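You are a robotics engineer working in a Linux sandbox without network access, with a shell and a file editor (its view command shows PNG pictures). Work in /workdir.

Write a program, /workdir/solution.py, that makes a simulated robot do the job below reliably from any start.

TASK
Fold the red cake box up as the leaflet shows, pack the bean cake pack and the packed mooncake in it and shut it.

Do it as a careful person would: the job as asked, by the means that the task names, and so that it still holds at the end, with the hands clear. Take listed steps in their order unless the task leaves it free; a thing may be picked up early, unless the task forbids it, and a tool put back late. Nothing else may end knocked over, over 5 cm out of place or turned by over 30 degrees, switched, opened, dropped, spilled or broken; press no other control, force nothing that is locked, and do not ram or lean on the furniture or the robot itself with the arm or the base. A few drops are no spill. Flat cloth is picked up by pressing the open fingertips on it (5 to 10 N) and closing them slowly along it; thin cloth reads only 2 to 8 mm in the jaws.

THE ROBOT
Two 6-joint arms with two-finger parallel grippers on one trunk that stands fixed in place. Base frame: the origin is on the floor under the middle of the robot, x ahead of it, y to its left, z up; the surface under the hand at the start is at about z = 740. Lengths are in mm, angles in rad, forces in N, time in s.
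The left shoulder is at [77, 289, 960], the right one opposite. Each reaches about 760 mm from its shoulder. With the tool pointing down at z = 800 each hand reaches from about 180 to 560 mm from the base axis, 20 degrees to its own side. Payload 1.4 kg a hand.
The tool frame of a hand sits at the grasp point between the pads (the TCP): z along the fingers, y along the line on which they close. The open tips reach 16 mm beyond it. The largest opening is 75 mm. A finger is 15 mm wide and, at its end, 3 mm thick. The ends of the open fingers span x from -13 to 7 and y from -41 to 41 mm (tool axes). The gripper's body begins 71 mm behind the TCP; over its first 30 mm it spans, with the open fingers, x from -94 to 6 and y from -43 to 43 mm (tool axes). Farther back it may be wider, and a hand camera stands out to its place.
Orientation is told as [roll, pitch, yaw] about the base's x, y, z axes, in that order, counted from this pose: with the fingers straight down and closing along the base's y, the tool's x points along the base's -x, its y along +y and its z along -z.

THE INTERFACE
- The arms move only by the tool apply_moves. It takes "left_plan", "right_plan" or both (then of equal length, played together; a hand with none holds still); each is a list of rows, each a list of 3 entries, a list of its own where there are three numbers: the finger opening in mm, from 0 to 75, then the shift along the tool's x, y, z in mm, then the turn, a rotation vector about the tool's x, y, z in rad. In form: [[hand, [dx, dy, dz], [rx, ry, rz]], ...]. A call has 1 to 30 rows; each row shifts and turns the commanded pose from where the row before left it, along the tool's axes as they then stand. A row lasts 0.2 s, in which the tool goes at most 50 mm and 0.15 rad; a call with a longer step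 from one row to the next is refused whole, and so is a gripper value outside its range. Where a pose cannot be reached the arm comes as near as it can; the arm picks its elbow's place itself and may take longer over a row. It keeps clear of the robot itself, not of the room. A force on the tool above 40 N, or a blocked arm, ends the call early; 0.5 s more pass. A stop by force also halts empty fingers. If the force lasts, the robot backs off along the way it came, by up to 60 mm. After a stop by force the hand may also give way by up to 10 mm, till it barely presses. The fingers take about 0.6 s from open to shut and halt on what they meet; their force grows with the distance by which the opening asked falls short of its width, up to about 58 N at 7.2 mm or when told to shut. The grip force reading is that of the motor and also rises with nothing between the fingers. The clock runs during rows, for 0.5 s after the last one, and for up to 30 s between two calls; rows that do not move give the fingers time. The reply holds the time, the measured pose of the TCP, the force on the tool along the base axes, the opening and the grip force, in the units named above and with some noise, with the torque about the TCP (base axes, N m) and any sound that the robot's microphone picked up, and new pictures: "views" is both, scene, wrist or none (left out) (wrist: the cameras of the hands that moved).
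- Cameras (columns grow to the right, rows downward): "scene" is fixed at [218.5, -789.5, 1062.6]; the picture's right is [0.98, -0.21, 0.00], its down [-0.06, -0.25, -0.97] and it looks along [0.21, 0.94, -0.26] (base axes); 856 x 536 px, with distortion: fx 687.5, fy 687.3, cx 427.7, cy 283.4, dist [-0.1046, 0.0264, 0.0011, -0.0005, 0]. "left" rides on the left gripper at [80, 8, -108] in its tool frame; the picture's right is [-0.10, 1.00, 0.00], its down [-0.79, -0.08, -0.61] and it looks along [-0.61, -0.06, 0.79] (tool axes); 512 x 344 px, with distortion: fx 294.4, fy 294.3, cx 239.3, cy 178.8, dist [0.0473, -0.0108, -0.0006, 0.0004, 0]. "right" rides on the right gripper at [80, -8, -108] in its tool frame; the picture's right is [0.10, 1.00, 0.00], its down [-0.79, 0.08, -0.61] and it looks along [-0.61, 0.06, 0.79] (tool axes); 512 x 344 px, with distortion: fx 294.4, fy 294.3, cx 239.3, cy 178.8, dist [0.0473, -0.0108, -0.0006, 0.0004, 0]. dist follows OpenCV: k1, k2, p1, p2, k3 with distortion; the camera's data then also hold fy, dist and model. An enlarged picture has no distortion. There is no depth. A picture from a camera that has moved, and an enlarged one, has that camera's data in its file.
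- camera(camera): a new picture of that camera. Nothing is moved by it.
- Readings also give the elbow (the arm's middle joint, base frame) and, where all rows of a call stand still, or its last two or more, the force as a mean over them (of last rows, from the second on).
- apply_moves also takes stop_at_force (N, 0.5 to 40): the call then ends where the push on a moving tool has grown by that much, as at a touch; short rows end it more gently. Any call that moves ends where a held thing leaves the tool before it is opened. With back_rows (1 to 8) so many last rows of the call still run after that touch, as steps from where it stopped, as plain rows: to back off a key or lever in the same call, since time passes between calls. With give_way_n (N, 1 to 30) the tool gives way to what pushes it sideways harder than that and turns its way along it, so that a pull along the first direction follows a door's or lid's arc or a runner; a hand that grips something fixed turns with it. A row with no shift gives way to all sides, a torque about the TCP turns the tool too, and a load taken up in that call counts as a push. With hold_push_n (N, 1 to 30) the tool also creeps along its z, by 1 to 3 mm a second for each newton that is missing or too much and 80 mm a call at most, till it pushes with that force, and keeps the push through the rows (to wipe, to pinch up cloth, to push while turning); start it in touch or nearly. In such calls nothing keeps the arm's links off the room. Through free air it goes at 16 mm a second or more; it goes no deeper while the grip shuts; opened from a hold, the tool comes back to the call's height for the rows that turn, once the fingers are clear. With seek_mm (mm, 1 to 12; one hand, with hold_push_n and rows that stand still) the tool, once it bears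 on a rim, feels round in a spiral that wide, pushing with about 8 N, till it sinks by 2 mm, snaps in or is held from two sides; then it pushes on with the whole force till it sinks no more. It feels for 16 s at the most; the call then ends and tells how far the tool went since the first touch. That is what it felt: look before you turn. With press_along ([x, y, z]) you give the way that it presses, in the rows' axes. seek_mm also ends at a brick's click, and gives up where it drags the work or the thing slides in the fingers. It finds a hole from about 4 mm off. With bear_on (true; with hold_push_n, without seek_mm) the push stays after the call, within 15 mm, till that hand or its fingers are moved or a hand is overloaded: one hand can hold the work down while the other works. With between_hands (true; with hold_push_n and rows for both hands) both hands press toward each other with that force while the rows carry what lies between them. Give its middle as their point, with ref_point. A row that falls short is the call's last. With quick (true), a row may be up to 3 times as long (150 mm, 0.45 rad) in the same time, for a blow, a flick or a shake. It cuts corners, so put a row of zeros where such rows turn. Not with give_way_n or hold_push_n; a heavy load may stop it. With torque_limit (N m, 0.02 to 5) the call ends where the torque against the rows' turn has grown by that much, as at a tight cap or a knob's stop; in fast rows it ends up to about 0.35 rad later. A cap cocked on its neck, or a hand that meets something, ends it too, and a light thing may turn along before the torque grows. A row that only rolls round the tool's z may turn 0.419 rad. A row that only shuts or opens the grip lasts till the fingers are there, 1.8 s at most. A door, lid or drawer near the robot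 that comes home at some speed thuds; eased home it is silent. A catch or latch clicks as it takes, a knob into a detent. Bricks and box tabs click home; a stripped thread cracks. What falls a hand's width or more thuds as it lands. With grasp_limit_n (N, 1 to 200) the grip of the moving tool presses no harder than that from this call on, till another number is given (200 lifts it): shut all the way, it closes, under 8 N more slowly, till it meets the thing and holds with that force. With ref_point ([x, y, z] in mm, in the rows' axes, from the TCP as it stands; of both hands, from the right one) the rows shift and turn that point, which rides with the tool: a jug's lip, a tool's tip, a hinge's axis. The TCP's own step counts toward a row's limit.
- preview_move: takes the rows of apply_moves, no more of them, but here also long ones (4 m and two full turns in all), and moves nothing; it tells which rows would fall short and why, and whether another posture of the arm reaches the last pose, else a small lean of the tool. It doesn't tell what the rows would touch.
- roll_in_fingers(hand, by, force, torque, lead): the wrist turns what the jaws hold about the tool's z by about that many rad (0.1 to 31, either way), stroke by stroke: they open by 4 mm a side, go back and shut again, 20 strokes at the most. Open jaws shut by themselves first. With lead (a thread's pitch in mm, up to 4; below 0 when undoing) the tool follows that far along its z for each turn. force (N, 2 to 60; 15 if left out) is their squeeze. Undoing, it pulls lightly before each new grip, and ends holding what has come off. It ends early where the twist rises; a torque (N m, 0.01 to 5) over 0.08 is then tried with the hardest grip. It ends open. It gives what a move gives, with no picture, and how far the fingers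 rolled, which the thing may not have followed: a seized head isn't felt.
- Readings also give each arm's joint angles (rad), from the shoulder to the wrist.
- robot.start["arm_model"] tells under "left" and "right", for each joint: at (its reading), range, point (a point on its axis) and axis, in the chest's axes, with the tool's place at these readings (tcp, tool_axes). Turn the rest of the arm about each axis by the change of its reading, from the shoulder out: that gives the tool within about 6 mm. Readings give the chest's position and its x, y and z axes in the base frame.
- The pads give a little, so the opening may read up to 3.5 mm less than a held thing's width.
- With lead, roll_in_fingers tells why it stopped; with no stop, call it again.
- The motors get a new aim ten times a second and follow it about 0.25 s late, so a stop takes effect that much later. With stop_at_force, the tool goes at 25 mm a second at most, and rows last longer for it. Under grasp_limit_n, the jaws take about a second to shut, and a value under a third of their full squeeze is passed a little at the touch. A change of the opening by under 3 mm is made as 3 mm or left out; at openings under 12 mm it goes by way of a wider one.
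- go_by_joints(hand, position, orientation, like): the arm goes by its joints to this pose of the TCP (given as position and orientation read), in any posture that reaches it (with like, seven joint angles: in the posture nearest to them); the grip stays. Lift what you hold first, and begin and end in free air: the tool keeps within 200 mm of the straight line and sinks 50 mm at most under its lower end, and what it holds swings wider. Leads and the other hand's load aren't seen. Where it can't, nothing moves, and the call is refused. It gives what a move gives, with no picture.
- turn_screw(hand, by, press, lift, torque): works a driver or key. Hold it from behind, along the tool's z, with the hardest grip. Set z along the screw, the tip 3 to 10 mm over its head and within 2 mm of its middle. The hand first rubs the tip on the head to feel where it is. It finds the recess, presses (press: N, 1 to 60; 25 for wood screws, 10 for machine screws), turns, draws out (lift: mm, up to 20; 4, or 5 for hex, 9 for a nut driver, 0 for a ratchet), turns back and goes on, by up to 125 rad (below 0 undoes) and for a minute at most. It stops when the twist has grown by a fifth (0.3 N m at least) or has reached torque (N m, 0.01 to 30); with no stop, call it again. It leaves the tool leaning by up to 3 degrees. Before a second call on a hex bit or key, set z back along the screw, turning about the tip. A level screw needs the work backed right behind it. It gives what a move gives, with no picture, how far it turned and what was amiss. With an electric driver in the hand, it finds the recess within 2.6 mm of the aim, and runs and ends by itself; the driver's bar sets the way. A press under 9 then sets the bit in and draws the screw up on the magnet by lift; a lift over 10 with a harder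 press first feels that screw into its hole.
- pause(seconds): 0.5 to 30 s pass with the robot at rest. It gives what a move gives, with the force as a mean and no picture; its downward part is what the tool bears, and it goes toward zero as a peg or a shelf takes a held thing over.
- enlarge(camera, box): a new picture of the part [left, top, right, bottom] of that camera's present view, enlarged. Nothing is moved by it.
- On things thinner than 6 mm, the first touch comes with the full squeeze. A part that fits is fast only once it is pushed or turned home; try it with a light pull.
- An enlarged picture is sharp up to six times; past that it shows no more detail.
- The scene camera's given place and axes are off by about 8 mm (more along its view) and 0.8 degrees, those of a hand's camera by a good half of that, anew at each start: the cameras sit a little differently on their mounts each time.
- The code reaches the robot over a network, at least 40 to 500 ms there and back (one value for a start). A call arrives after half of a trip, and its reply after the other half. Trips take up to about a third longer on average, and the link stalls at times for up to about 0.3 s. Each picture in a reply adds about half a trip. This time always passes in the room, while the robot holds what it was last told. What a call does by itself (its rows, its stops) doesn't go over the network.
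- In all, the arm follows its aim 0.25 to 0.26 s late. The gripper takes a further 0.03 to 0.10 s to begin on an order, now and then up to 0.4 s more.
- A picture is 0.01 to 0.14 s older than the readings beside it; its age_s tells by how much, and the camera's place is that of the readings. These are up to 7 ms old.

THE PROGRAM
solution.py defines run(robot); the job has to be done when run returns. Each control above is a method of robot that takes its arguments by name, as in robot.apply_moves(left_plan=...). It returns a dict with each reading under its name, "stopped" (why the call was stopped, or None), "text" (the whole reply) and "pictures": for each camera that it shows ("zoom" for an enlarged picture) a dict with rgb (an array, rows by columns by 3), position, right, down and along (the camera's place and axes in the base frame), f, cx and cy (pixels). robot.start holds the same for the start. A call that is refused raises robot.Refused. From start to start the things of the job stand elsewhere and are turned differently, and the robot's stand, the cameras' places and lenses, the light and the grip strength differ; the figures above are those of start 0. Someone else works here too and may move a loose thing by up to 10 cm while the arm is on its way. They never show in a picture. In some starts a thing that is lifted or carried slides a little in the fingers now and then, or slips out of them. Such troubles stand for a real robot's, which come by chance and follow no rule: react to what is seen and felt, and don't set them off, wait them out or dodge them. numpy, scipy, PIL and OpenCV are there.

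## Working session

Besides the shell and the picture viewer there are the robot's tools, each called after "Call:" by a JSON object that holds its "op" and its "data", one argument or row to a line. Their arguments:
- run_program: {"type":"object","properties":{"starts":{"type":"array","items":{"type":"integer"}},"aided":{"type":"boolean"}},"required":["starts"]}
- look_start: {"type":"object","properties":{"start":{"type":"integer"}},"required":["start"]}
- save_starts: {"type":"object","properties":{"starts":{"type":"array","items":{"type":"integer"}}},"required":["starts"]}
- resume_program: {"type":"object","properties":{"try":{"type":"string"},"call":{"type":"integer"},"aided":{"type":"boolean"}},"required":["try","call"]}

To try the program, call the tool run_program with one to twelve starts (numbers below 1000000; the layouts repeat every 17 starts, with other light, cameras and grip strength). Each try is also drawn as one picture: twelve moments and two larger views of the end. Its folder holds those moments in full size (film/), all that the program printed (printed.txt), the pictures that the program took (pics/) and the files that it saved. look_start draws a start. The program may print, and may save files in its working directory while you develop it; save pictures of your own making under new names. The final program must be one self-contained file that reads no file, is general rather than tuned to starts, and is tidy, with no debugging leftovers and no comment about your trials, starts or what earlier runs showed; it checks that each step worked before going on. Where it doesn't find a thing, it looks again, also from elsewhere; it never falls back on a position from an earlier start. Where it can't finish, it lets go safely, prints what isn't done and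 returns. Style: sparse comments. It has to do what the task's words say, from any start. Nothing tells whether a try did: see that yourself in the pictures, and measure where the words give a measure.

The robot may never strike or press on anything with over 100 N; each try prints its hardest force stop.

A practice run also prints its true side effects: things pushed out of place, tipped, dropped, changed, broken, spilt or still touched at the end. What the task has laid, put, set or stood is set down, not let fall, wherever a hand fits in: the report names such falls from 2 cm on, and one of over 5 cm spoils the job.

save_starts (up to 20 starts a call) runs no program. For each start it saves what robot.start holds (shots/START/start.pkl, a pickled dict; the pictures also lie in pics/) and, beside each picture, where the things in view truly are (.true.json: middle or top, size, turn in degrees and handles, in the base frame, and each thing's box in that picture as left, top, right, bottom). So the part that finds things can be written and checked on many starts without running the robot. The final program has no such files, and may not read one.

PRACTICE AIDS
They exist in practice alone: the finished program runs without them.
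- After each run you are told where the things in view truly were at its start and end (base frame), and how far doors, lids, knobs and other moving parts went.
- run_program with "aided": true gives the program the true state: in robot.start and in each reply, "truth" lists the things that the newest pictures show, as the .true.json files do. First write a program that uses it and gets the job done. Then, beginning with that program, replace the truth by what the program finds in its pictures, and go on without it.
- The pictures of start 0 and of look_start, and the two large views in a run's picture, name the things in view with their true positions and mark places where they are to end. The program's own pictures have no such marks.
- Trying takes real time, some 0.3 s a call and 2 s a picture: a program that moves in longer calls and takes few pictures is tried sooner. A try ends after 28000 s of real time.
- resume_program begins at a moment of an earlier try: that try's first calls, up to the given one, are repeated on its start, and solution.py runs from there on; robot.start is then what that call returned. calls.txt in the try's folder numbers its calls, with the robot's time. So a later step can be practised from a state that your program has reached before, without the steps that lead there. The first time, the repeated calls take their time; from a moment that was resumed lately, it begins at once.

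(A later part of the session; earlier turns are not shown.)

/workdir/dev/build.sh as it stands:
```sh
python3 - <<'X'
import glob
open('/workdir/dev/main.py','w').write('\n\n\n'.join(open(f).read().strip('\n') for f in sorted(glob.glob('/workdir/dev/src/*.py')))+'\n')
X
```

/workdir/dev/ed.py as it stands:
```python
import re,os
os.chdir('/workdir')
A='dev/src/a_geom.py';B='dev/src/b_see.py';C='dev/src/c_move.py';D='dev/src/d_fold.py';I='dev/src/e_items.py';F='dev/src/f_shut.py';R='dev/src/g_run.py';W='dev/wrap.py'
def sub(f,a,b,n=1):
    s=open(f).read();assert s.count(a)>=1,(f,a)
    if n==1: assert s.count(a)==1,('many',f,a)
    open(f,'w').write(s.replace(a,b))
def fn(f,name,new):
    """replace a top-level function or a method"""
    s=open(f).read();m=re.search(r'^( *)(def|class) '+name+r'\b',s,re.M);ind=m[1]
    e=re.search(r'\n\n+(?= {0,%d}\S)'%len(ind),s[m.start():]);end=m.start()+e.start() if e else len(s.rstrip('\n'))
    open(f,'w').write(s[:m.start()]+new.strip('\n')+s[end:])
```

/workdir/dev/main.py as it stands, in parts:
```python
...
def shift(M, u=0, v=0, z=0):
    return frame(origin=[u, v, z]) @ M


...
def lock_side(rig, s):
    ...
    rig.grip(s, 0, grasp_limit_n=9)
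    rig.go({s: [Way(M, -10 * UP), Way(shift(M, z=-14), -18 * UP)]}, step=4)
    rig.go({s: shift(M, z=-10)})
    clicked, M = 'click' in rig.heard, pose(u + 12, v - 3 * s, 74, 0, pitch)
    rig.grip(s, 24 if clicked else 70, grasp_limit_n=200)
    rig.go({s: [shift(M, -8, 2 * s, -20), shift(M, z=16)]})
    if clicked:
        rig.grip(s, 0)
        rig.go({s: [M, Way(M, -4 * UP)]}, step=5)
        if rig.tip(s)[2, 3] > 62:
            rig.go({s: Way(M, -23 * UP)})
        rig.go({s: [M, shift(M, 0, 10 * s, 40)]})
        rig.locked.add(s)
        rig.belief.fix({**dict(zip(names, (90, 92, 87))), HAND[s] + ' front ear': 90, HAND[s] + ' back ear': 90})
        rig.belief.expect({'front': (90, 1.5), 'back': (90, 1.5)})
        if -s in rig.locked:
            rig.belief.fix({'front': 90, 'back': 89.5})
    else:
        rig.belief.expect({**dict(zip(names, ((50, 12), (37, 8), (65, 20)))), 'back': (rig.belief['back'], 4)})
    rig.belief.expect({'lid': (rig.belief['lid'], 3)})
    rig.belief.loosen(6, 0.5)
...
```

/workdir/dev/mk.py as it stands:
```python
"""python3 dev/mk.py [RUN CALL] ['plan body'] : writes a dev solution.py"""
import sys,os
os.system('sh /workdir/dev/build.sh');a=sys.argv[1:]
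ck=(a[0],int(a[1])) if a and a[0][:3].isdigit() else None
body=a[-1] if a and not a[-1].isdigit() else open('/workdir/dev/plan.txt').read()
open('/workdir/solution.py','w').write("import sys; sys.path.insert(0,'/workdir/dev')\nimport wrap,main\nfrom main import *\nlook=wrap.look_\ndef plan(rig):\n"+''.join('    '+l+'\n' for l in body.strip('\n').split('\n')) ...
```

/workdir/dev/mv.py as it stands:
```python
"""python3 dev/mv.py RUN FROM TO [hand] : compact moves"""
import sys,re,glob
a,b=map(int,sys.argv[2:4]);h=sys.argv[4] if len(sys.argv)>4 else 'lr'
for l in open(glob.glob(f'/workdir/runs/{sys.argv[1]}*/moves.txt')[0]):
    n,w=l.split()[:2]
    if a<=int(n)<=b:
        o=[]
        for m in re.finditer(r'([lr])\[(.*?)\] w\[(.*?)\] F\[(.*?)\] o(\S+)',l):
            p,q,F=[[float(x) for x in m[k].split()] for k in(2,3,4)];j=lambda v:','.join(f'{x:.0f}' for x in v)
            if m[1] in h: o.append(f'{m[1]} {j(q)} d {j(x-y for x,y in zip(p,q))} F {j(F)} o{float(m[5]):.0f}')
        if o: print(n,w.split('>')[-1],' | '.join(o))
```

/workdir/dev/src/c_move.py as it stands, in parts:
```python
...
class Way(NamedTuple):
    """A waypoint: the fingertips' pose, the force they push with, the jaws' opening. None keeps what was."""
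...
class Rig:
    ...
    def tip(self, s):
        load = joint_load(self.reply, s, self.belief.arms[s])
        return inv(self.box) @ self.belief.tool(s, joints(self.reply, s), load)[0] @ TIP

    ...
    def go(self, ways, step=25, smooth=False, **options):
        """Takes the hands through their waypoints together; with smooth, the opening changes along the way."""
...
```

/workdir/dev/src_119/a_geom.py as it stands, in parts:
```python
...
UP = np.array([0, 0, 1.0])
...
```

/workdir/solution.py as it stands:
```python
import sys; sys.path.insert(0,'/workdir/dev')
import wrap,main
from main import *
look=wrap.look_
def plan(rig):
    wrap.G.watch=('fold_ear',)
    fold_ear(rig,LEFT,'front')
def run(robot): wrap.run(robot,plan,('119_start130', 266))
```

```bash
cd /workdir; cat runs/121_start130/log.txt | cut -c1-250; python3 dev/mv.py 121_start130 266 280 l
```

```text
267    w fold_ear lfe:-34 front:90 rinn:86 back:88 red [413, 107, 742]y-92t0 bean[460, -225, 750]y-129t0
268    w fold_ear lfe:168 front:90 rinn:86 back:88 lwin:-5 red [413, 107, 742]y-91t0 bean[460, -225, 750]y-129t0 pack[354, -341, 751]y140t0
269    w fold_ear lfe:170 front:90 rinn:86 back:88 lwin:-5 red [409, 110, 742]y-89t0 bean[460, -225, 750]y-129t0 pack[354, -341, 751]y140t0
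270    w fold_ear front:90 rinn:86 back:88 lwin:-5 red [410, 109, 742]y-89t0 bean[460, -225, 750]y-129t0 pack[354, -341, 751]y140t0
273 fold_ear>look lr  411/517 [407 115   2] d[-3  6  1] front:90 back:89 lfe:94 lbe:92(89) lwin:-8(-5) rfe:90? rbe:90 rout:90 rtop:92 rinn:87 3s
267 fold_ear l -102,113,18 d -2,-1,-1 F 1,-1,-2 o0
268 fold_ear l -43,44,20 d 1,3,1 F -6,-3,1 o0
269 fold_ear l -51,42,20 d 2,4,2 F -6,-3,-2 o0
270 fold_ear l -50,200,110 d -2,0,-1 F 3,-0,1 o0
271 look l -70,187,213 d 0,1,1 F -2,-1,-0 o75
```

```bash
cd /workdir; for d in runs/119_start1* runs/118_start*; do echo "$d $(grep -h 'lock_side>look' $d/log.txt | tail -1 | grep -o 'rout.*' | cut -c1-60)"; done; python3 dev/mv.py 119_start130 218 241 r; grep -n "click" runs/119_start130/log.txt | cut -c1-200
```

```text
runs/119_start128 rout:90 rtop:92 rinn:87 0s
runs/119_start129 rout:90 rtop:92(83) rinn:87(97) 0s
runs/119_start130 rout:90 rtop:92 rinn:87 0s
runs/119_start131 rout:90 rtop:92(88) rinn:87(92) 0s
runs/119_start132 
runs/119_start133 rout:90 rtop:92 rinn:87 0s
runs/119_start134 rout:90 rtop:92(88) rinn:87(91) 0s
runs/119_start135 rout:90 rtop:92 rinn:87 0s
runs/119_start136 rout:90 rtop:92(85) rinn:87(94) 0s
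runs/119_start137 rout:90 rtop:92 rinn:87 2s
runs/119_start138 
runs/119_start139 rout:90 rtop:92 rinn:87 2s
runs/118_start114 rout:90 rtop:92 rinn:87 2s
runs/118_start115 rout:90 rtop:92 rinn:87 0s
runs/118_start116 rout:90 rtop:92 rinn:87 2s
runs/118_start117 rout:90 rtop:92 rinn:87 0s
runs/118_start118 rout:90 rtop:92(88) rinn:87(92) 0s
runs/118_start119 rout:90 rtop:92(89) rinn:87(90) 1s
runs/118_start121 
runs/118_start123 rout:90 rtop:92 rinn:87(90) 0s
runs/118_start124 rout:90 rtop:92(88) rinn:87(91) 0s
runs/118_start126 rout:90 rtop:92 rinn:87 0s
runs/118_start127 rout:90 rtop:92 rinn:87 0s
runs/118_start144 rout:90 rtop:92 rinn:87 0s
219 swing_side_up r -22,-246,15 d 1,0,-1 F 0,0,-0 o0
220 swing_side_up r -22,-120,75 d -3,3,0 F 1,1,-0 o52
221 roll_side r -22,-89,64 d -5,-4,-11 F 2,3,-5 o53
222 roll_side r -22,-90,54 d -6,1,-9 F 0,-0,-6 o53
223 roll_side r -22,-94,46 d -9,-1,-13 F 1,-3,-5 o48
224 lock_side r -22,-77,31 d -5,-8,-5 F 2,2,-2 o47
226 lock_side r -22,-86,23 d 3,2,8 F -1,-3,2 o15
227 lock_side r -22,-85,24 d 2,3,2 F -0,-2,1 o9
229 lock_side r -22,-85,10 d 0,3,-7 F -0,-3,-16 o9
230 lock_side r -22,-85,14 d 0,2,-10 F -1,-2,5 o9
232 lock_side r -10,-79,90 d -1,-1,-2 F 1,0,2 o24
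234 lock_side r -10,-80,74 d -1,-1,-2 F 0,-1,-5 o0
235 lock_side r -10,-79,74 d -3,-4,-6 F -1,0,-21 o0
236 lock_side r -10,-89,114 d 0,1,1 F -1,-2,0 o0
238 look r -70,-187,213 d 0,-1,2 F 1,-1,-0 o75
48:226    !! lock_side click, click None []
60:290    !! lock_side click, click stopped in row 6 (left hand): the held thing left the tool; the commanded pose is now the measured one []
```

```bash
cd /workdir; for n in 129 136 131 134 133 135; do echo == $n; c=$(grep -h 'lock_side>look' runs/119_start$n/log.txt | head -1 | cut -d' ' -f1); python3 dev/mv.py 119_start$n $((c-16)) $c r | grep lock_side; grep -h 'lock_side' runs/119_start$n/log.txt | head -3 | cut -c1-200; done
```

```text
== 129
257 lock_side r -22,-77,32 d -5,-9,-5 F 3,3,-1 o47
259 lock_side r -22,-86,23 d 1,5,8 F 0,-2,2 o14
260 lock_side r -22,-85,24 d 0,2,5 F -2,-4,-1 o8
262 lock_side r -22,-85,10 d -4,1,-7 F -1,-4,-13 o10
263 lock_side r -22,-85,14 d -1,3,-8 F -2,-3,5 o9
265 lock_side r -10,-80,90 d 0,-2,-3 F 1,1,1 o24
267 lock_side r -10,-80,74 d -2,-4,-2 F 2,1,-4 o0
268 lock_side r -10,-80,74 d -4,-5,-4 F 0,0,-24 o0
269 lock_side r -10,-90,114 d 0,-1,-1 F 2,1,1 o0
258    !! lock_side None stopped in row 6 (right hand): the held thing left the tool; the commanded pose is now the measured one []
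262    !! lock_side click, click None []
273 lock_side>look lr  274/353 [411 119   1] d[-14   6   1] front:88 back:88 tuck:5~3? lfe:-30 lbe:-14 lwin:26 rfe:90 rbe:90? rout:90 rtop:92(83) rinn:87(97) 0s
== 136
235 lock_side r -22,-77,32 d -5,-11,-2 F 2,2,-2 o47
237 lock_side r -22,-86,23 d 1,5,11 F -2,-3,-0 o14
238 lock_side r -22,-85,24 d 0,1,7 F -2,-3,-0 o8
240 lock_side r -22,-85,10 d -4,1,-6 F 0,-0,-16 o9
241 lock_side r -22,-85,14 d -1,2,-9 F 0,-1,4 o9
243 lock_side r -10,-80,90 d -2,-2,-4 F 1,1,2 o24
245 lock_side r -10,-81,74 d -3,-3,-2 F 2,2,-3 o0
246 lock_side r -10,-81,74 d -5,-4,-4 F 0,-0,-23 o0
247 lock_side r -10,-91,114 d 0,-1,-1 F -0,-1,1 o0
236    !! lock_side None stopped in row 6 (right hand): the held thing left the tool; the commanded pose is now the measured one []
240    !! lock_side click, click None []
251 lock_side>look lr  390/444 [410 120   1] d[-9  3  1] front:88 back:88 tuck:3? lfe:-38 lbe:-13 lwin:26 rfe:90 rbe:90? rout:90 rtop:92(85) rinn:87(94) 0s
== 131
200 lock_side r -22,-77,33 d -4,-11,-6 F 3,3,-1 o47
202 lock_side r -22,-86,23 d 3,6,8 F -1,-2,1 o15
203 lock_side r -22,-85,24 d 2,4,6 F -2,-4,-2 o8
205 lock_side r -22,-85,10 d -1,2,-3 F -0,-2,-16 o10
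206 lock_side r -22,-85,14 d 2,2,-7 F -0,-3,5 o9
208 lock_side r -10,-79,90 d 1,-4,-2 F 1,1,1 o24
210 lock_side r -10,-78,74 d 0,-4,-2 F 0,2,-3 o0
211 lock_side r -10,-78,74 d -4,-5,-5 F 0,1,-23 o0
212 lock_side r -10,-89,114 d 2,-3,-2 F -0,0,1 o0
201    !! lock_side None stopped in row 6 (right hand): the held thing left the tool; the commanded pose is now the measured one []
205    !! lock_side click, click None []
216 lock_side>look lr  357/432 [410 118   0] d[-10   3   0] front:88 back:88 lid:-5? tuck:-10? lfe:-34 lbe:-23(-17) lwin:24 rfe:90 rbe:90? rout:90 rtop:92(88) rinn:87(91) 1s
== 134
239 lock_side r -21,-77,33 d -8,-8,-4 F 2,2,-2 o46
241 lock_side r -22,-86,23 d 0,5,9 F -2,-5,1 o16
242 lock_side r -22,-85,24 d -1,4,6 F -0,-3,0 o8
244 lock_side r -22,-85,10 d -2,5,-2 F 0,-3,-16 o10
245 lock_side r -22,-85,14 d 0,4,-6 F -1,-3,4 o9
247 lock_side r -10,-79,90 d 0,0,-2 F 1,1,1 o24
249 lock_side r -10,-78,74 d -2,0,-1 F -3,-2,-6 o0
250 lock_side r -10,-78,74 d -6,-2,-6 F -0,0,-22 o0
251 lock_side r -10,-89,114 d -1,-1,-2 F 1,-0,1 o0
240    !! lock_side None stopped in row 6 (right hand): the held thing left the tool; the commanded pose is now the measured one []
244    !! lock_side click, click None []
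255 lock_side>look lr  381/463 [410 117  -0] d[ -1 -10  -1] front:88 back:88 lfe:-34 lbe:-18(-13) lwin:24 rfe:90 rbe:90? rout:90 rtop:92(89) rinn:87(91) 0s
== 133
277 lock_side r -22,-77,32 d -5,-6,-6 F 0,-1,-1 o47
279 lock_side r -22,-86,23 d 1,5,6 F -0,-3,2 o15
280 lock_side r -22,-85,24 d 0,3,4 F -2,-3,-2 o8
282 lock_side r -22,-85,10 d -2,1,-4 F 1,-2,-16 o10
283 lock_side r -22,-85,14 d -1,2,-8 F 0,-1,3 o9
285 lock_side r -10,-79,90 d -1,-1,-2 F 0,1,2 o24
287 lock_side r -10,-79,74 d -1,-2,-2 F -1,-1,-5 o0
288 lock_side r -10,-79,74 d -4,-3,-6 F 0,-0,-21 o0
289 lock_side r -10,-89,114 d -1,0,0 F 0,1,1 o0
278    !! lock_side None stopped in row 6 (right hand): the held thing left the tool; the commanded pose is now the measured one []
282    !! lock_side click, click None []
293 lock_side>look lr  372/436 [410 119   1] d[-9  9  2] front:88 back:88 tuck:8? lfe:-36 lbe:-21 lwin:23 rfe:90 rbe:90? rout:90 rtop:92 rinn:87 0s
== 135
306 lock_side r -20,-78,34 d -9,-11,-3 F 3,3,-1 o47
308 lock_side r -22,-86,22 d 1,2,12 F 2,3,2 o14
309 lock_side r -22,-85,24 d 1,2,9 F 3,-1,-1 o8
311 lock_side r -21,-85,10 d -12,3,-3 F -1,-4,-14 o10
312 lock_side r -22,-85,14 d -2,1,-2 F -2,-6,3 o9
314 lock_side r -13,-82,91 d -2,-1,-1 F 2,2,1 o24
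316 lock_side r -10,-80,74 d -4,-1,-2 F 1,-1,-3 o0
317 lock_side r -10,-80,74 d -12,1,-10 F -3,-5,-20 o0
318 lock_side r -13,-92,114 d -2,-2,0 F 0,0,2 o0
307    !! lock_side None stopped in row 6 (right hand): the held thing left the tool; the commanded pose is now the measured one []
311    !! lock_side click, click None []
322 lock_side>look lr  340/406 [414 116   0] d[-17  -9  -3] front:88 back:88 lfe:-40~3(-36) lbe:-20 lwin:24 rfe:90 rbe:90? rout:90 rtop:92 rinn:87 1s
```

```bash
cd /workdir; for n in 128 129 130 136 131 134 133 135 137 139; do c=$(grep -h 'lock_side>look' runs/119_start$n/log.txt | tail -1 | cut -d' ' -f1); echo "$n $(python3 dev/mv.py 119_start$n $((c-16)) $c l | grep lock_side | tail -7 | sed -n '1p;5p;6p' | cut -d' ' -f4-8 | tr '\n' '|')"; done; for n in 128 129 130 136 131 134 133 135 137 139; do c=$(grep -h 'lock_side>look' runs/119_start$n/log.txt | head -1 | cut -d' ' -f1); echo "$n $(python3 dev/mv.py 119_start$n $((c-16)) $c r | grep lock_side | tail -7 | sed -n '1p;5p;6p' | cut -d' ' -f4-8 | tr '\n' '|')"; done
```

```text
128 -22,85,24 d 5,1,6 F -0,1,0|-10,83,74 d -1,1,-1 F -1,-1,-4|-10,83,74 d -3,2,-3 F 1,-0,-24|
129 -22,85,24 d -4,2,5 F -1,1,-2|-10,84,74 d 0,-1,-1 F -2,1,-5|-10,84,74 d -4,-1,-5 F -1,0,-22|
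130 -22,85,24 d 9,1,7 F -2,1,-3|-10,83,74 d -1,0,-1 F -2,-0,-6|-10,83,74 d -4,2,-4 F -0,0,-23|
136 -22,85,24 d -6,1,4 F -1,1,-3|-10,83,74 d -1,1,-3 F 1,0,-4|-10,83,74 d -4,0,-5 F -1,-0,-23|
131 -22,85,24 d -5,1,5 F 0,0,-4|-10,83,74 d 0,-1,0 F -3,0,-5|-10,83,74 d -5,0,-5 F -0,-1,-21|
134 -22,85,24 d -3,0,4 F -0,2,-3|-10,82,74 d -2,1,-1 F -0,-0,-4|-10,82,74 d -4,0,-4 F 2,1,-23|
133 -22,85,24 d 2,2,5 F -0,2,-2|-10,84,74 d -1,0,-1 F 1,-1,-6|-10,84,74 d -4,0,-5 F 0,0,-24|
135 -22,85,24 d 9,3,7 F 0,0,-0|-10,85,74 d -1,0,-1 F -1,0,-5|-10,85,74 d -6,1,-5 F 0,0,-24|
137 -22,85,24 d -3,-1,3 F 0,2,-2|-10,81,74 d -1,0,-1 F 1,-1,-6|-10,81,74 d -3,0,-4 F -1,-0,-23|
139 -22,85,24 d 2,2,4 F -1,1,0|-10,84,74 d 0,2,0 F -1,0,-7|-10,84,74 d -3,2,-3 F 1,-0,-23|
128 -22,-85,24 d 1,1,4 F -1,-3,-2|-10,-81,74 d 0,-2,0 F -1,-1,-4|-10,-81,74 d -1,-3,-3 F 1,1,-24|
129 -22,-85,24 d 0,2,5 F -2,-4,-1|-10,-80,74 d -2,-4,-2 F 2,1,-4|-10,-80,74 d -4,-5,-4 F 0,0,-24|
130 -22,-85,24 d 2,3,2 F -0,-2,1|-10,-80,74 d -1,-1,-2 F 0,-1,-5|-10,-79,74 d -3,-4,-6 F -1,0,-21|
136 -22,-85,24 d 0,1,7 F -2,-3,-0|-10,-81,74 d -3,-3,-2 F 2,2,-3|-10,-81,74 d -5,-4,-4 F 0,-0,-23|
131 -22,-85,24 d 2,4,6 F -2,-4,-2|-10,-78,74 d 0,-4,-2 F 0,2,-3|-10,-78,74 d -4,-5,-5 F 0,1,-23|
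134 -22,-85,24 d -1,4,6 F -0,-3,0|-10,-78,74 d -2,0,-1 F -3,-2,-6|-10,-78,74 d -6,-2,-6 F -0,0,-22|
133 -22,-85,24 d 0,3,4 F -2,-3,-2|-10,-79,74 d -1,-2,-2 F -1,-1,-5|-10,-79,74 d -4,-3,-6 F 0,-0,-21|
135 -22,-85,24 d 1,2,9 F 3,-1,-1|-10,-80,74 d -4,-1,-2 F 1,-1,-3|-10,-80,74 d -12,1,-10 F -3,-5,-20|
137 -22,-85,24 d -1,1,3 F 0,-2,-0|-10,-81,74 d -2,-1,-1 F 1,1,-4|-10,-81,74 d -5,-3,-5 F -0,-0,-24|
139 -22,-85,24 d -1,3,5 F -0,-4,-1|-10,-79,74 d -2,-2,-2 F 3,2,-3|-10,-79,74 d -3,-3,-4 F -1,2,-23|
```

```bash
cd /workdir; python3 - <<'EOF'
exec(open('dev/ed.py').read())
sub(D,"""        rig.go({s: [M, Way(M, -4 * UP)]}, step=5)
        if rig.tip(s)[2, 3] > 62:
            rig.go({s: Way(M, -23 * UP)})
        rig.go({s: [M, shift(M, 0, 10 * s, 40)]})
""","""        rig.go({s: [shift(M, z=5), Way()]}, step=5)
        M = shift(M, v=np.clip((M - rig.tip(s))[1, 3], -3, 3))
        rig.go({s: [M, Way(M, -4 * UP)]}, step=5)
        rig.go({s: Way(M, -23 * UP)})
        rig.go({s: [M, shift(M, 0, 10 * s, 40)]})
""")
EOF
rm -rf dev/src_122; cp -r dev/src dev/src_122
python3 dev/mk.py "wrap.G.watch=('close_lid','crease_tuck')
$(cat dev/plan.txt)"
```

```text
(no output)
```

Call:
{"op": "run_program", "data": {
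  "starts": [132,138,140,141,142,143,145,146,147,148,150,152],
  "aided": true
}}

```text
start 132: the program ran to its end; ended at 1000 s after 472 calls; force stops 0; side effects: none; picture: runs/122_start132/film.png
truly, at the start (base frame, mm): red cake box middle [431.0, 265.0, 741.0], turned -81.0 degrees; bean cake pack middle [468.0, -48.0, 750.0], turned -32.0 degrees; red cake box inside top [435.0, 266.0, 743.0], turned -81.0 degrees; packed mooncake middle [363.0, -38.0, 751.0], turned -28.0 degrees; red cake box front wall middle [337.0, 250.0, 741.0], turned to 0.0 degrees (shut 90.0, open 0.0); red cake box left front ear middle [320.0, 361.0, 741.0], turned to -0.0 degrees (shut 90.0, open 0.0); red cake box right front ear middle [356.0, 139.0, 741.0], turned to -0.0 degrees (shut 90.0, open 0.0); red cake box left outer wall middle [411.0, 386.0, 741.0], turned to 0.0 degrees (shut 90.0, open 0.0); red cake box left wall top middle [405.0, 423.0, 741.0], turned to 0.0 degrees (shut 90.0, open 0.0); red cake box left inner wall middle [399.0, 459.0, 741.0], turned to 0.0 degrees (shut 90.0, open 0.0); red cake box right outer wall middle [451.0, 144.0, 741.0], turned to 0.0 degrees (shut 90.0, open 0.0); yellow t-shirt middle [577.0, -406.0, 766.0], its own corners (two of the hem, then the upper outer ends) [[595.0, -414.0, 741.0], [561.0, -356.0, 741.0], [539.0, -319.0, 745.0], [643.0, -479.0, 741.0]], the middle of its top edge [576.0, -291.0, 741.0], 24% lying open; red cake box back wall middle [525.0, 281.0, 741.0], turned to -0.0 degrees (shut 90.0, open 0.0); red cake box right wall top middle [457.0, 107.0, 741.0], turned to 0.0 degrees (shut 90.0, open 0.0); red cake box left back ear middle [505.0, 391.0, 741.0], turned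 to 0.0 degrees (shut 90.0, open 0.0); red cake box right inner wall middle [463.0, 71.0, 741.0], turned to 0.0 degrees (shut 90.0, open 0.0)
truly, at the end (base frame, mm): red cake box middle [397.0, 59.0, 741.0], turned -91.0 degrees; red cake box right wall top middle [395.0, -26.0, 809.0], turned to 92.8 degrees (shut 90.0, open 0.0); red cake box left wall top middle [399.0, 145.0, 809.0], turned to 93.7 degrees (shut 90.0, open 0.0); red cake box right outer wall middle [395.0, -29.0, 776.0], turned to 89.6 degrees (shut 90.0, open 0.0); red cake box right lid wing middle [396.0, -18.0, 782.0], turned to 89.1 degrees (shut 90.0, open 0.0); red cake box left outer wall middle [399.0, 148.0, 776.0], turned to 89.6 degrees (shut 90.0, open 0.0); red cake box left lid wing middle [399.0, 137.0, 782.0], turned to 89.1 degrees (shut 90.0, open 0.0); red cake box right inner wall middle [395.0, -22.0, 776.0], turned to 86.6 degrees (shut 90.0, open 0.0); red cake box left inner wall middle [398.0, 141.0, 776.0], turned to 85.7 degrees (shut 90.0, open 0.0); red cake box lid middle [397.0, 59.0, 807.0], turned to 91.1 degrees (shut 90.0, open 0.0); red cake box front wall middle [335.0, 61.0, 775.0], turned to 89.2 degrees (shut 90.0, open 0.0); red cake box tuck flap middle [338.0, 61.0, 774.0], turned to 88.6 degrees (shut 90.0, open 0.0); red cake box back wall middle [457.0, 58.0, 776.0], turned to 91.1 degrees (shut 90.0, open 0.0); yellow t-shirt middle [577.0, -406.0, 766.0], its own corners (two of the hem, then the upper outer ends) [[595.0, -414.0, 741.0], [561.0, -356.0, 741.0], [539.0, -319.0, 745.0], [643.0, -479.0, 741.0]], the middle of its top edge [576.0, -291.0, 741.0], 24% lying open
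truly, parts that move: red cake box front wall turns from 90 (shut) to 0 (open) degrees: 0 at the start, 0 to 151 on the way, 89.2 at the end; red cake box left front ear turns from 90 (shut) to 0 (open) degrees: -0 at the start, -41.9 to 170.9 on the way, 89.5 at the end; red cake box right front ear turns from 90 (shut) to 0 (open) degrees: -0 at the start, -41.9 to 172 on the way, 89.5 at the end; red cake box left outer wall turns from 90 (shut) to 0 (open) degrees: 0 at the start, -0.1 to 90.4 on the way, 89.6 at the end; red cake box left wall top turns from 90 (shut) to 0 (open) degrees: 0 at the start, 0 to 98.2 on the way, 93.7 at the end; red cake box left inner wall turns from 90 (shut) to 0 (open) degrees: 0 at the start, 0 to 102.7 on the way, 85.7 at the end; red cake box right outer wall turns from 90 (shut) to 0 (open) degrees: 0 at the start, 0 to 90.5 on the way, 89.6 at the end; red cake box back wall turns from 90 (shut) to 0 (open) degrees: -0 at the start, -0 to 149.8 on the way, 91.1 at the end
calls 472 t 999.6 real 1568

start 138: the program ran to its end; ended at 976 s after 491 calls; force stops 1, the hardest at 40 N; side effects: none; picture: runs/122_start138/film.png
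truly, at the start (base frame, mm): red cake box middle [383.0, 148.0, 741.0], turned -70.0 degrees; bean cake pack middle [421.0, -172.0, 750.0], turned -59.0 degrees; red cake box inside top [387.0, 149.0, 743.0], turned -70.0 degrees; packed mooncake middle [596.0, -11.0, 751.0], turned 10.0 degrees; red cake box left outer wall middle [341.0, 263.0, 741.0], turned to 0.0 degrees (shut 90.0, open 0.0); red cake box left front ear middle [256.0, 221.0, 741.0], turned to -0.0 degrees (shut 90.0, open 0.0); red cake box left wall top middle [328.0, 298.0, 741.0], turned to 0.0 degrees (shut 90.0, open 0.0); red cake box front wall middle [294.0, 115.0, 741.0], turned to 0.0 degrees (shut 90.0, open 0.0); red cake box right front ear middle [333.0, 10.0, 741.0], turned to -0.0 degrees (shut 90.0, open 0.0); red cake box left inner wall middle [315.0, 332.0, 741.0], turned to 0.0 degrees (shut 90.0, open 0.0); red cake box left back ear middle [433.0, 286.0, 741.0], turned to 0.0 degrees (shut 90.0, open 0.0); red cake box back wall middle [473.0, 181.0, 741.0], turned to -0.0 degrees (shut 90.0, open 0.0); red cake box right inner wall middle [451.0, -37.0, 741.0], turned to 0.0 degrees (shut 90.0, open 0.0); red cake box right wall top middle [438.0, -2.0, 741.0], turned to 0.0 degrees (shut 90.0, open 0.0); red cake box right outer wall middle [425.0, 33.0, 741.0], turned to 0.0 degrees (shut 90.0, open 0.0); red cake box left lid wing middle [526.0, 310.0, 741.0], turned to 0.0 degrees (shut 90.0, open 0.0)
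truly, at the end (base frame, mm): red cake box middle [385.0, 59.0, 741.0], turned -89.0 degrees; red cake box right wall top middle [386.0, -27.0, 809.0], turned to 93.1 degrees (shut 90.0, open 0.0); red cake box left wall top middle [384.0, 144.0, 809.0], turned to 92.9 degrees (shut 90.0, open 0.0); red cake box right outer wall middle [386.0, -30.0, 776.0], turned to 89.6 degrees (shut 90.0, open 0.0); red cake box right lid wing middle [387.0, -19.0, 782.0], turned to 89.1 degrees (shut 90.0, open 0.0); red cake box right inner wall middle [386.0, -23.0, 776.0], turned to 86.3 degrees (shut 90.0, open 0.0); red cake box left outer wall middle [384.0, 147.0, 776.0], turned to 89.6 degrees (shut 90.0, open 0.0); red cake box left lid wing middle [384.0, 136.0, 782.0], turned to 89.1 degrees (shut 90.0, open 0.0); red cake box left inner wall middle [384.0, 140.0, 776.0], turned to 86.5 degrees (shut 90.0, open 0.0); red cake box lid middle [385.0, 59.0, 807.0], turned to 91.1 degrees (shut 90.0, open 0.0); red cake box front wall middle [323.0, 58.0, 775.0], turned to 89.2 degrees (shut 90.0, open 0.0); red cake box tuck flap middle [326.0, 58.0, 774.0], turned to 88.6 degrees (shut 90.0, open 0.0); red cake box back wall middle [446.0, 59.0, 776.0], turned to 91.1 degrees (shut 90.0, open 0.0); yellow t-shirt middle [527.0, -456.0, 766.0], its own corners (two of the hem, then the upper outer ends) [[545.0, -464.0, 741.0], [511.0, -406.0, 741.0], [489.0, -369.0, 745.0], [593.0, -529.0, 741.0]], the middle of its top edge [526.0, -341.0, 741.0], 24% lying open
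truly, parts that move: red cake box left outer wall turns from 90 (shut) to 0 (open) degrees: 0 at the start, -0.4 to 90.4 on the way, 89.6 at the end; red cake box left front ear turns from 90 (shut) to 0 (open) degrees: -0 at the start, -41.2 to 169.8 on the way, 89.6 at the end; red cake box left wall top turns from 90 (shut) to 0 (open) degrees: 0 at the start, 0 to 98.4 on the way, 92.9 at the end; red cake box front wall turns from 90 (shut) to 0 (open) degrees: 0 at the start, 0 to 150.8 on the way, 89.2 at the end; red cake box right front ear turns from 90 (shut) to 0 (open) degrees: -0 at the start, -41.2 to 172 on the way, 89.6 at the end; red cake box left inner wall turns from 90 (shut) to 0 (open) degrees: 0 at the start, -0.1 to 115.6 on the way, 86.5 at the end; red cake box left back ear turns from 90 (shut) to 0 (open) degrees: 0 at the start, -32.9 to 172 on the way, 89.6 at the end; red cake box back wall turns from 90 (shut) to 0 (open) degrees: -0 at the start, -0 to 150.3 on the way, 91.1 at the end
setting the bean cake pack aside: the bean cake pack is out of sight
raising the back wall: stopped in row 5 (left hand): the force on the tool passed its limit at 40 N (the readings are from after the stop); the commanded pose is now the measured one
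calls 491 t 975.8 real 1522

start 140: the program ran to its end; ended at 1340 s after 573 calls; force stops 1, the hardest at 40 N; side effects: none; picture: runs/122_start140/film.png
truly, at the start (base frame, mm): red cake box middle [336.0, 132.0, 741.0], turned -71.0 degrees; bean cake pack middle [290.0, -262.0, 750.0], turned 28.0 degrees; red cake box inside top [339.0, 133.0, 743.0], turned -71.0 degrees; packed mooncake middle [319.0, -171.0, 751.0], turned 93.0 degrees; red cake box right inner wall middle [400.0, -54.0, 741.0], turned to 0.0 degrees (shut 90.0, open 0.0); red cake box right front ear middle [283.0, -5.0, 741.0], turned to -0.0 degrees (shut 90.0, open 0.0); red cake box front wall middle [246.0, 101.0, 741.0], turned to 0.0 degrees (shut 90.0, open 0.0); red cake box right wall top middle [388.0, -19.0, 741.0], turned to 0.0 degrees (shut 90.0, open 0.0); red cake box left outer wall middle [296.0, 248.0, 741.0], turned to 0.0 degrees (shut 90.0, open 0.0); red cake box left front ear middle [210.0, 208.0, 741.0], turned to -0.0 degrees (shut 90.0, open 0.0); red cake box back wall middle [426.0, 163.0, 741.0], turned to -0.0 degrees (shut 90.0, open 0.0); red cake box right outer wall middle [375.0, 16.0, 741.0], turned to 0.0 degrees (shut 90.0, open 0.0); red cake box left wall top middle [283.0, 283.0, 741.0], turned to 0.0 degrees (shut 90.0, open 0.0); red cake box left back ear middle [388.0, 269.0, 741.0], turned to 0.0 degrees (shut 90.0, open 0.0); red cake box left inner wall middle [271.0, 318.0, 741.0], turned to 0.0 degrees (shut 90.0, open 0.0); red cake box right back ear middle [461.0, 56.0, 741.0], turned to 0.0 degrees (shut 90.0, open 0.0)
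truly, at the end (base frame, mm): red cake box left wall top middle [407.0, 155.0, 809.0], turned to 93.6 degrees (shut 90.0, open 0.0); red cake box right wall top middle [407.0, -15.0, 809.0], turned to 91.4 degrees (shut 90.0, open 0.0); red cake box left outer wall middle [407.0, 159.0, 776.0], turned to 89.6 degrees (shut 90.0, open 0.0); red cake box left lid wing middle [408.0, 147.0, 782.0], turned to 90.5 degrees (shut 90.0, open 0.0); red cake box right outer wall middle [407.0, -18.0, 776.0], turned to 89.6 degrees (shut 90.0, open 0.0); red cake box right lid wing middle [408.0, -6.0, 782.0], turned to 91.9 degrees (shut 90.0, open 0.0); red cake box left inner wall middle [407.0, 151.0, 776.0], turned to 85.8 degrees (shut 90.0, open 0.0); red cake box right inner wall middle [407.0, -11.0, 776.0], turned to 88.0 degrees (shut 90.0, open 0.0); red cake box lid middle [407.0, 70.0, 807.0], turned to 91.1 degrees (shut 90.0, open 0.0); red cake box front wall middle [345.0, 70.0, 775.0], turned to 89.2 degrees (shut 90.0, open 0.0); red cake box tuck flap middle [348.0, 70.0, 774.0], turned to 88.5 degrees (shut 90.0, open 0.0); red cake box back wall middle [468.0, 70.0, 776.0], turned to 91.1 degrees (shut 90.0, open 0.0)
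truly, parts that move: red cake box right inner wall turns from 90 (shut) to 0 (open) degrees: 0 at the start, 0 to 118.5 on the way, 88 at the end; red cake box right front ear turns from 90 (shut) to 0 (open) degrees: -0 at the start, -62.6 to 172 on the way, 89.5 at the end; red cake box front wall turns from 90 (shut) to 0 (open) degrees: 0 at the start, 0 to 157 on the way, 89.2 at the end; red cake box right wall top turns from 90 (shut) to 0 (open) degrees: 0 at the start, 0 to 99.3 on the way, 91.4 at the end; red cake box left outer wall turns from 90 (shut) to 0 (open) degrees: 0 at the start, -0.2 to 90.4 on the way, 89.6 at the end; red cake box left front ear turns from 90 (shut) to 0 (open) degrees: -0 at the start, -62.6 to 169.6 on the way, 89.6 at the end; red cake box back wall turns from 90 (shut) to 0 (open) degrees: -0 at the start, -0 to 151.2 on the way, 91.1 at the end; red cake box right outer wall turns from 90 (shut) to 0 (open) degrees: 0 at the start, 0 to 90.5 on the way, 89.6 at the end
moving the blank: stopped in row 4 (left hand): the force on the tool passed its limit at 40 N (the readings are from after the stop); the commanded pose is now the measured one
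calls 573 t 1339.3 real 1945

start 141: the program ran to its end; ended at 1023 s after 487 calls; force stops 0; side effects: none; picture: runs/122_start141/film.png
truly, at the start (base frame, mm): red cake box middle [271.0, 136.0, 741.0], turned -88.0 degrees; bean cake pack middle [502.0, -81.0, 750.0], turned 90.0 degrees; red cake box inside top [275.0, 136.0, 743.0], turned -88.0 degrees; packed mooncake middle [364.0, -229.0, 751.0], turned 138.0 degrees; red cake box left back ear middle [362.0, 251.0, 741.0], turned to 0.0 degrees (shut 90.0, open 0.0); red cake box back wall middle [367.0, 138.0, 741.0], turned to -0.0 degrees (shut 90.0, open 0.0); red cake box left outer wall middle [268.0, 258.0, 741.0], turned to 0.0 degrees (shut 90.0, open 0.0); red cake box left wall top middle [267.0, 295.0, 741.0], turned to 0.0 degrees (shut 90.0, open 0.0); red cake box right inner wall middle [277.0, -61.0, 741.0], turned to 0.0 degrees (shut 90.0, open 0.0); red cake box left lid wing middle [458.0, 243.0, 741.0], turned to 0.0 degrees (shut 90.0, open 0.0); red cake box left inner wall middle [265.0, 332.0, 741.0], turned to 0.0 degrees (shut 90.0, open 0.0); red cake box lid middle [460.0, 141.0, 741.0], turned to -0.0 degrees (shut 90.0, open 0.0); red cake box right wall top middle [276.0, -24.0, 741.0], turned to 0.0 degrees (shut 90.0, open 0.0); red cake box left front ear middle [174.0, 245.0, 741.0], turned to -0.0 degrees (shut 90.0, open 0.0); red cake box front wall middle [176.0, 133.0, 741.0], turned to 0.0 degrees (shut 90.0, open 0.0); red cake box right outer wall middle [275.0, 13.0, 741.0], turned to 0.0 degrees (shut 90.0, open 0.0)
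truly, at the end (base frame, mm): red cake box right wall top middle [391.0, -20.0, 810.0], turned to 90.1 degrees (shut 90.0, open 0.0); red cake box left wall top middle [392.0, 150.0, 809.0], turned to 93.0 degrees (shut 90.0, open 0.0); red cake box right outer wall middle [391.0, -23.0, 776.0], turned to 89.6 degrees (shut 90.0, open 0.0); red cake box left outer wall middle [392.0, 154.0, 776.0], turned to 89.6 degrees (shut 90.0, open 0.0); red cake box right lid wing middle [392.0, -11.0, 782.0], turned to 91.3 degrees (shut 90.0, open 0.0); red cake box left lid wing middle [393.0, 142.0, 782.0], turned to 89.5 degrees (shut 90.0, open 0.0); red cake box right inner wall middle [391.0, -16.0, 776.0], turned to 89.3 degrees (shut 90.0, open 0.0); red cake box left inner wall middle [392.0, 146.0, 776.0], turned to 86.4 degrees (shut 90.0, open 0.0); red cake box lid middle [392.0, 65.0, 807.0], turned to 91.1 degrees (shut 90.0, open 0.0); red cake box front wall middle [330.0, 66.0, 775.0], turned to 89.2 degrees (shut 90.0, open 0.0); red cake box tuck flap middle [333.0, 66.0, 774.0], turned to 88.5 degrees (shut 90.0, open 0.0); red cake box back wall middle [452.0, 65.0, 776.0], turned to 91.1 degrees (shut 90.0, open 0.0); yellow t-shirt middle [427.0, -506.0, 766.0], its own corners (two of the hem, then the upper outer ends) [[445.0, -514.0, 741.0], [411.0, -456.0, 741.0], [389.0, -419.0, 745.0], [493.0, -579.0, 741.0]], the middle of its top edge [426.0, -391.0, 741.0], 24% lying open
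truly, parts that move: red cake box left back ear turns from 90 (shut) to 0 (open) degrees: 0 at the start, -24.7 to 172 on the way, 89.5 at the end; red cake box back wall turns from 90 (shut) to 0 (open) degrees: -0 at the start, -0 to 147.4 on the way, 91.1 at the end; red cake box left outer wall turns from 90 (shut) to 0 (open) degrees: 0 at the start, -0.1 to 90.4 on the way, 89.6 at the end; red cake box left wall top turns from 90 (shut) to 0 (open) degrees: 0 at the start, 0 to 99.7 on the way, 93 at the end; red cake box right inner wall turns from 90 (shut) to 0 (open) degrees: 0 at the start, 0 to 115.2 on the way, 89.3 at the end; red cake box left lid wing turns from 90 (shut) to 0 (open) degrees: 0 at the start, -33.9 to 172 on the way, 89.5 at the end; red cake box left inner wall turns from 90 (shut) to 0 (open) degrees: 0 at the start, 0 to 111.4 on the way, 86.4 at the end; red cake box lid turns from 90 (shut) to 0 (open) degrees: -0 at the start, -14 to 91.1 on the way, 91.1 at the end
calls 487 t 1022.5 real 1656

start 142: the program ran to its end; ended at 943 s after 459 calls; force stops 0; side effects: none; picture: runs/122_start142/film.png
truly, at the start (base frame, mm): red cake box middle [318.0, 136.0, 741.0], turned -94.0 degrees; bean cake pack middle [357.0, -264.0, 750.0], turned 72.0 degrees; red cake box inside top [322.0, 136.0, 743.0], turned -94.0 degrees; packed mooncake middle [236.0, -146.0, 751.0], turned -1.0 degrees; red cake box right outer wall middle [310.0, 14.0, 741.0], turned to 0.0 degrees (shut 90.0, open 0.0); red cake box back wall middle [414.0, 130.0, 741.0], turned to -0.0 degrees (shut 90.0, open 0.0); red cake box front wall middle [223.0, 143.0, 741.0], turned to 0.0 degrees (shut 90.0, open 0.0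); red cake box right back ear middle [405.0, 18.0, 741.0], turned to 0.0 degrees (shut 90.0, open 0.0); red cake box right front ear middle [217.0, 30.0, 741.0], turned to -0.0 degrees (shut 90.0, open 0.0); red cake box right wall top middle [308.0, -23.0, 741.0], turned to 0.0 degrees (shut 90.0, open 0.0); red cake box right inner wall middle [305.0, -60.0, 741.0], turned to 0.0 degrees (shut 90.0, open 0.0); red cake box left outer wall middle [327.0, 259.0, 741.0], turned to 0.0 degrees (shut 90.0, open 0.0); red cake box left back ear middle [420.0, 242.0, 741.0], turned to 0.0 degrees (shut 90.0, open 0.0); red cake box left front ear middle [232.0, 255.0, 741.0], turned to -0.0 degrees (shut 90.0, open 0.0); red cake box lid middle [507.0, 124.0, 741.0], turned to -0.0 degrees (shut 90.0, open 0.0); red cake box left wall top middle [329.0, 296.0, 741.0], turned to 0.0 degrees (shut 90.0, open 0.0)
truly, at the end (base frame, mm): red cake box middle [402.0, 63.0, 741.0], turned -90.0 degrees; red cake box right wall top middle [402.0, -22.0, 810.0], turned to 86.9 degrees (shut 90.0, open 0.0); red cake box left wall top middle [403.0, 148.0, 809.0], turned to 93.6 degrees (shut 90.0, open 0.0); red cake box right outer wall middle [402.0, -25.0, 776.0], turned to 89.6 degrees (shut 90.0, open 0.0); red cake box right lid wing middle [403.0, -13.0, 782.0], turned to 90.8 degrees (shut 90.0, open 0.0); red cake box left outer wall middle [403.0, 152.0, 776.0], turned to 89.6 degrees (shut 90.0, open 0.0); red cake box right inner wall middle [402.0, -18.0, 776.0], turned to 92.5 degrees (shut 90.0, open 0.0); red cake box left lid wing middle [403.0, 140.0, 782.0], turned to 90.5 degrees (shut 90.0, open 0.0); red cake box left inner wall middle [403.0, 145.0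, 776.0], turned to 85.8 degrees (shut 90.0, open 0.0); red cake box lid middle [403.0, 63.0, 807.0], turned to 91.1 degrees (shut 90.0, open 0.0); red cake box front wall middle [340.0, 63.0, 775.0], turned to 89.2 degrees (shut 90.0, open 0.0); red cake box tuck flap middle [343.0, 63.0, 774.0], turned to 88.5 degrees (shut 90.0, open 0.0); red cake box back wall middle [463.0, 63.0, 776.0], turned to 91.1 degrees (shut 90.0, open 0.0)
truly, parts that move: red cake box right outer wall turns from 90 (shut) to 0 (open) degrees: 0 at the start, 0 to 90.5 on the way, 89.6 at the end; red cake box back wall turns from 90 (shut) to 0 (open) degrees: -0 at the start, -0 to 150.5 on the way, 91.1 at the end; red cake box front wall turns from 90 (shut) to 0 (open) degrees: 0 at the start, 0 to 150.8 on the way, 89.2 at the end; red cake box right back ear turns from 90 (shut) to 0 (open) degrees: 0 at the start, -33.8 to 172 on the way, 89.5 at the end; red cake box right front ear turns from 90 (shut) to 0 (open) degrees: -0 at the start, -41.3 to 172 on the way, 89.6 at the end; red cake box right wall top turns from 90 (shut) to 0 (open) degrees: 0 at the start, 0 to 98.2 on the way, 86.9 at the end; red cake box right inner wall turns from 90 (shut) to 0 (open) degrees: 0 at the start, 0 to 117.6 on the way, 92.5 at the end; red cake box left outer wall turns from 90 (shut) to 0 (open) degrees: 0 at the start, -0.1 to 90.4 on the way, 89.6 at the end
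calls 459 t 943.2 real 1513

start 143: the program ran to its end; ended at 886 s after 443 calls; force stops 0; side effects: none; picture: runs/122_start143/film.png
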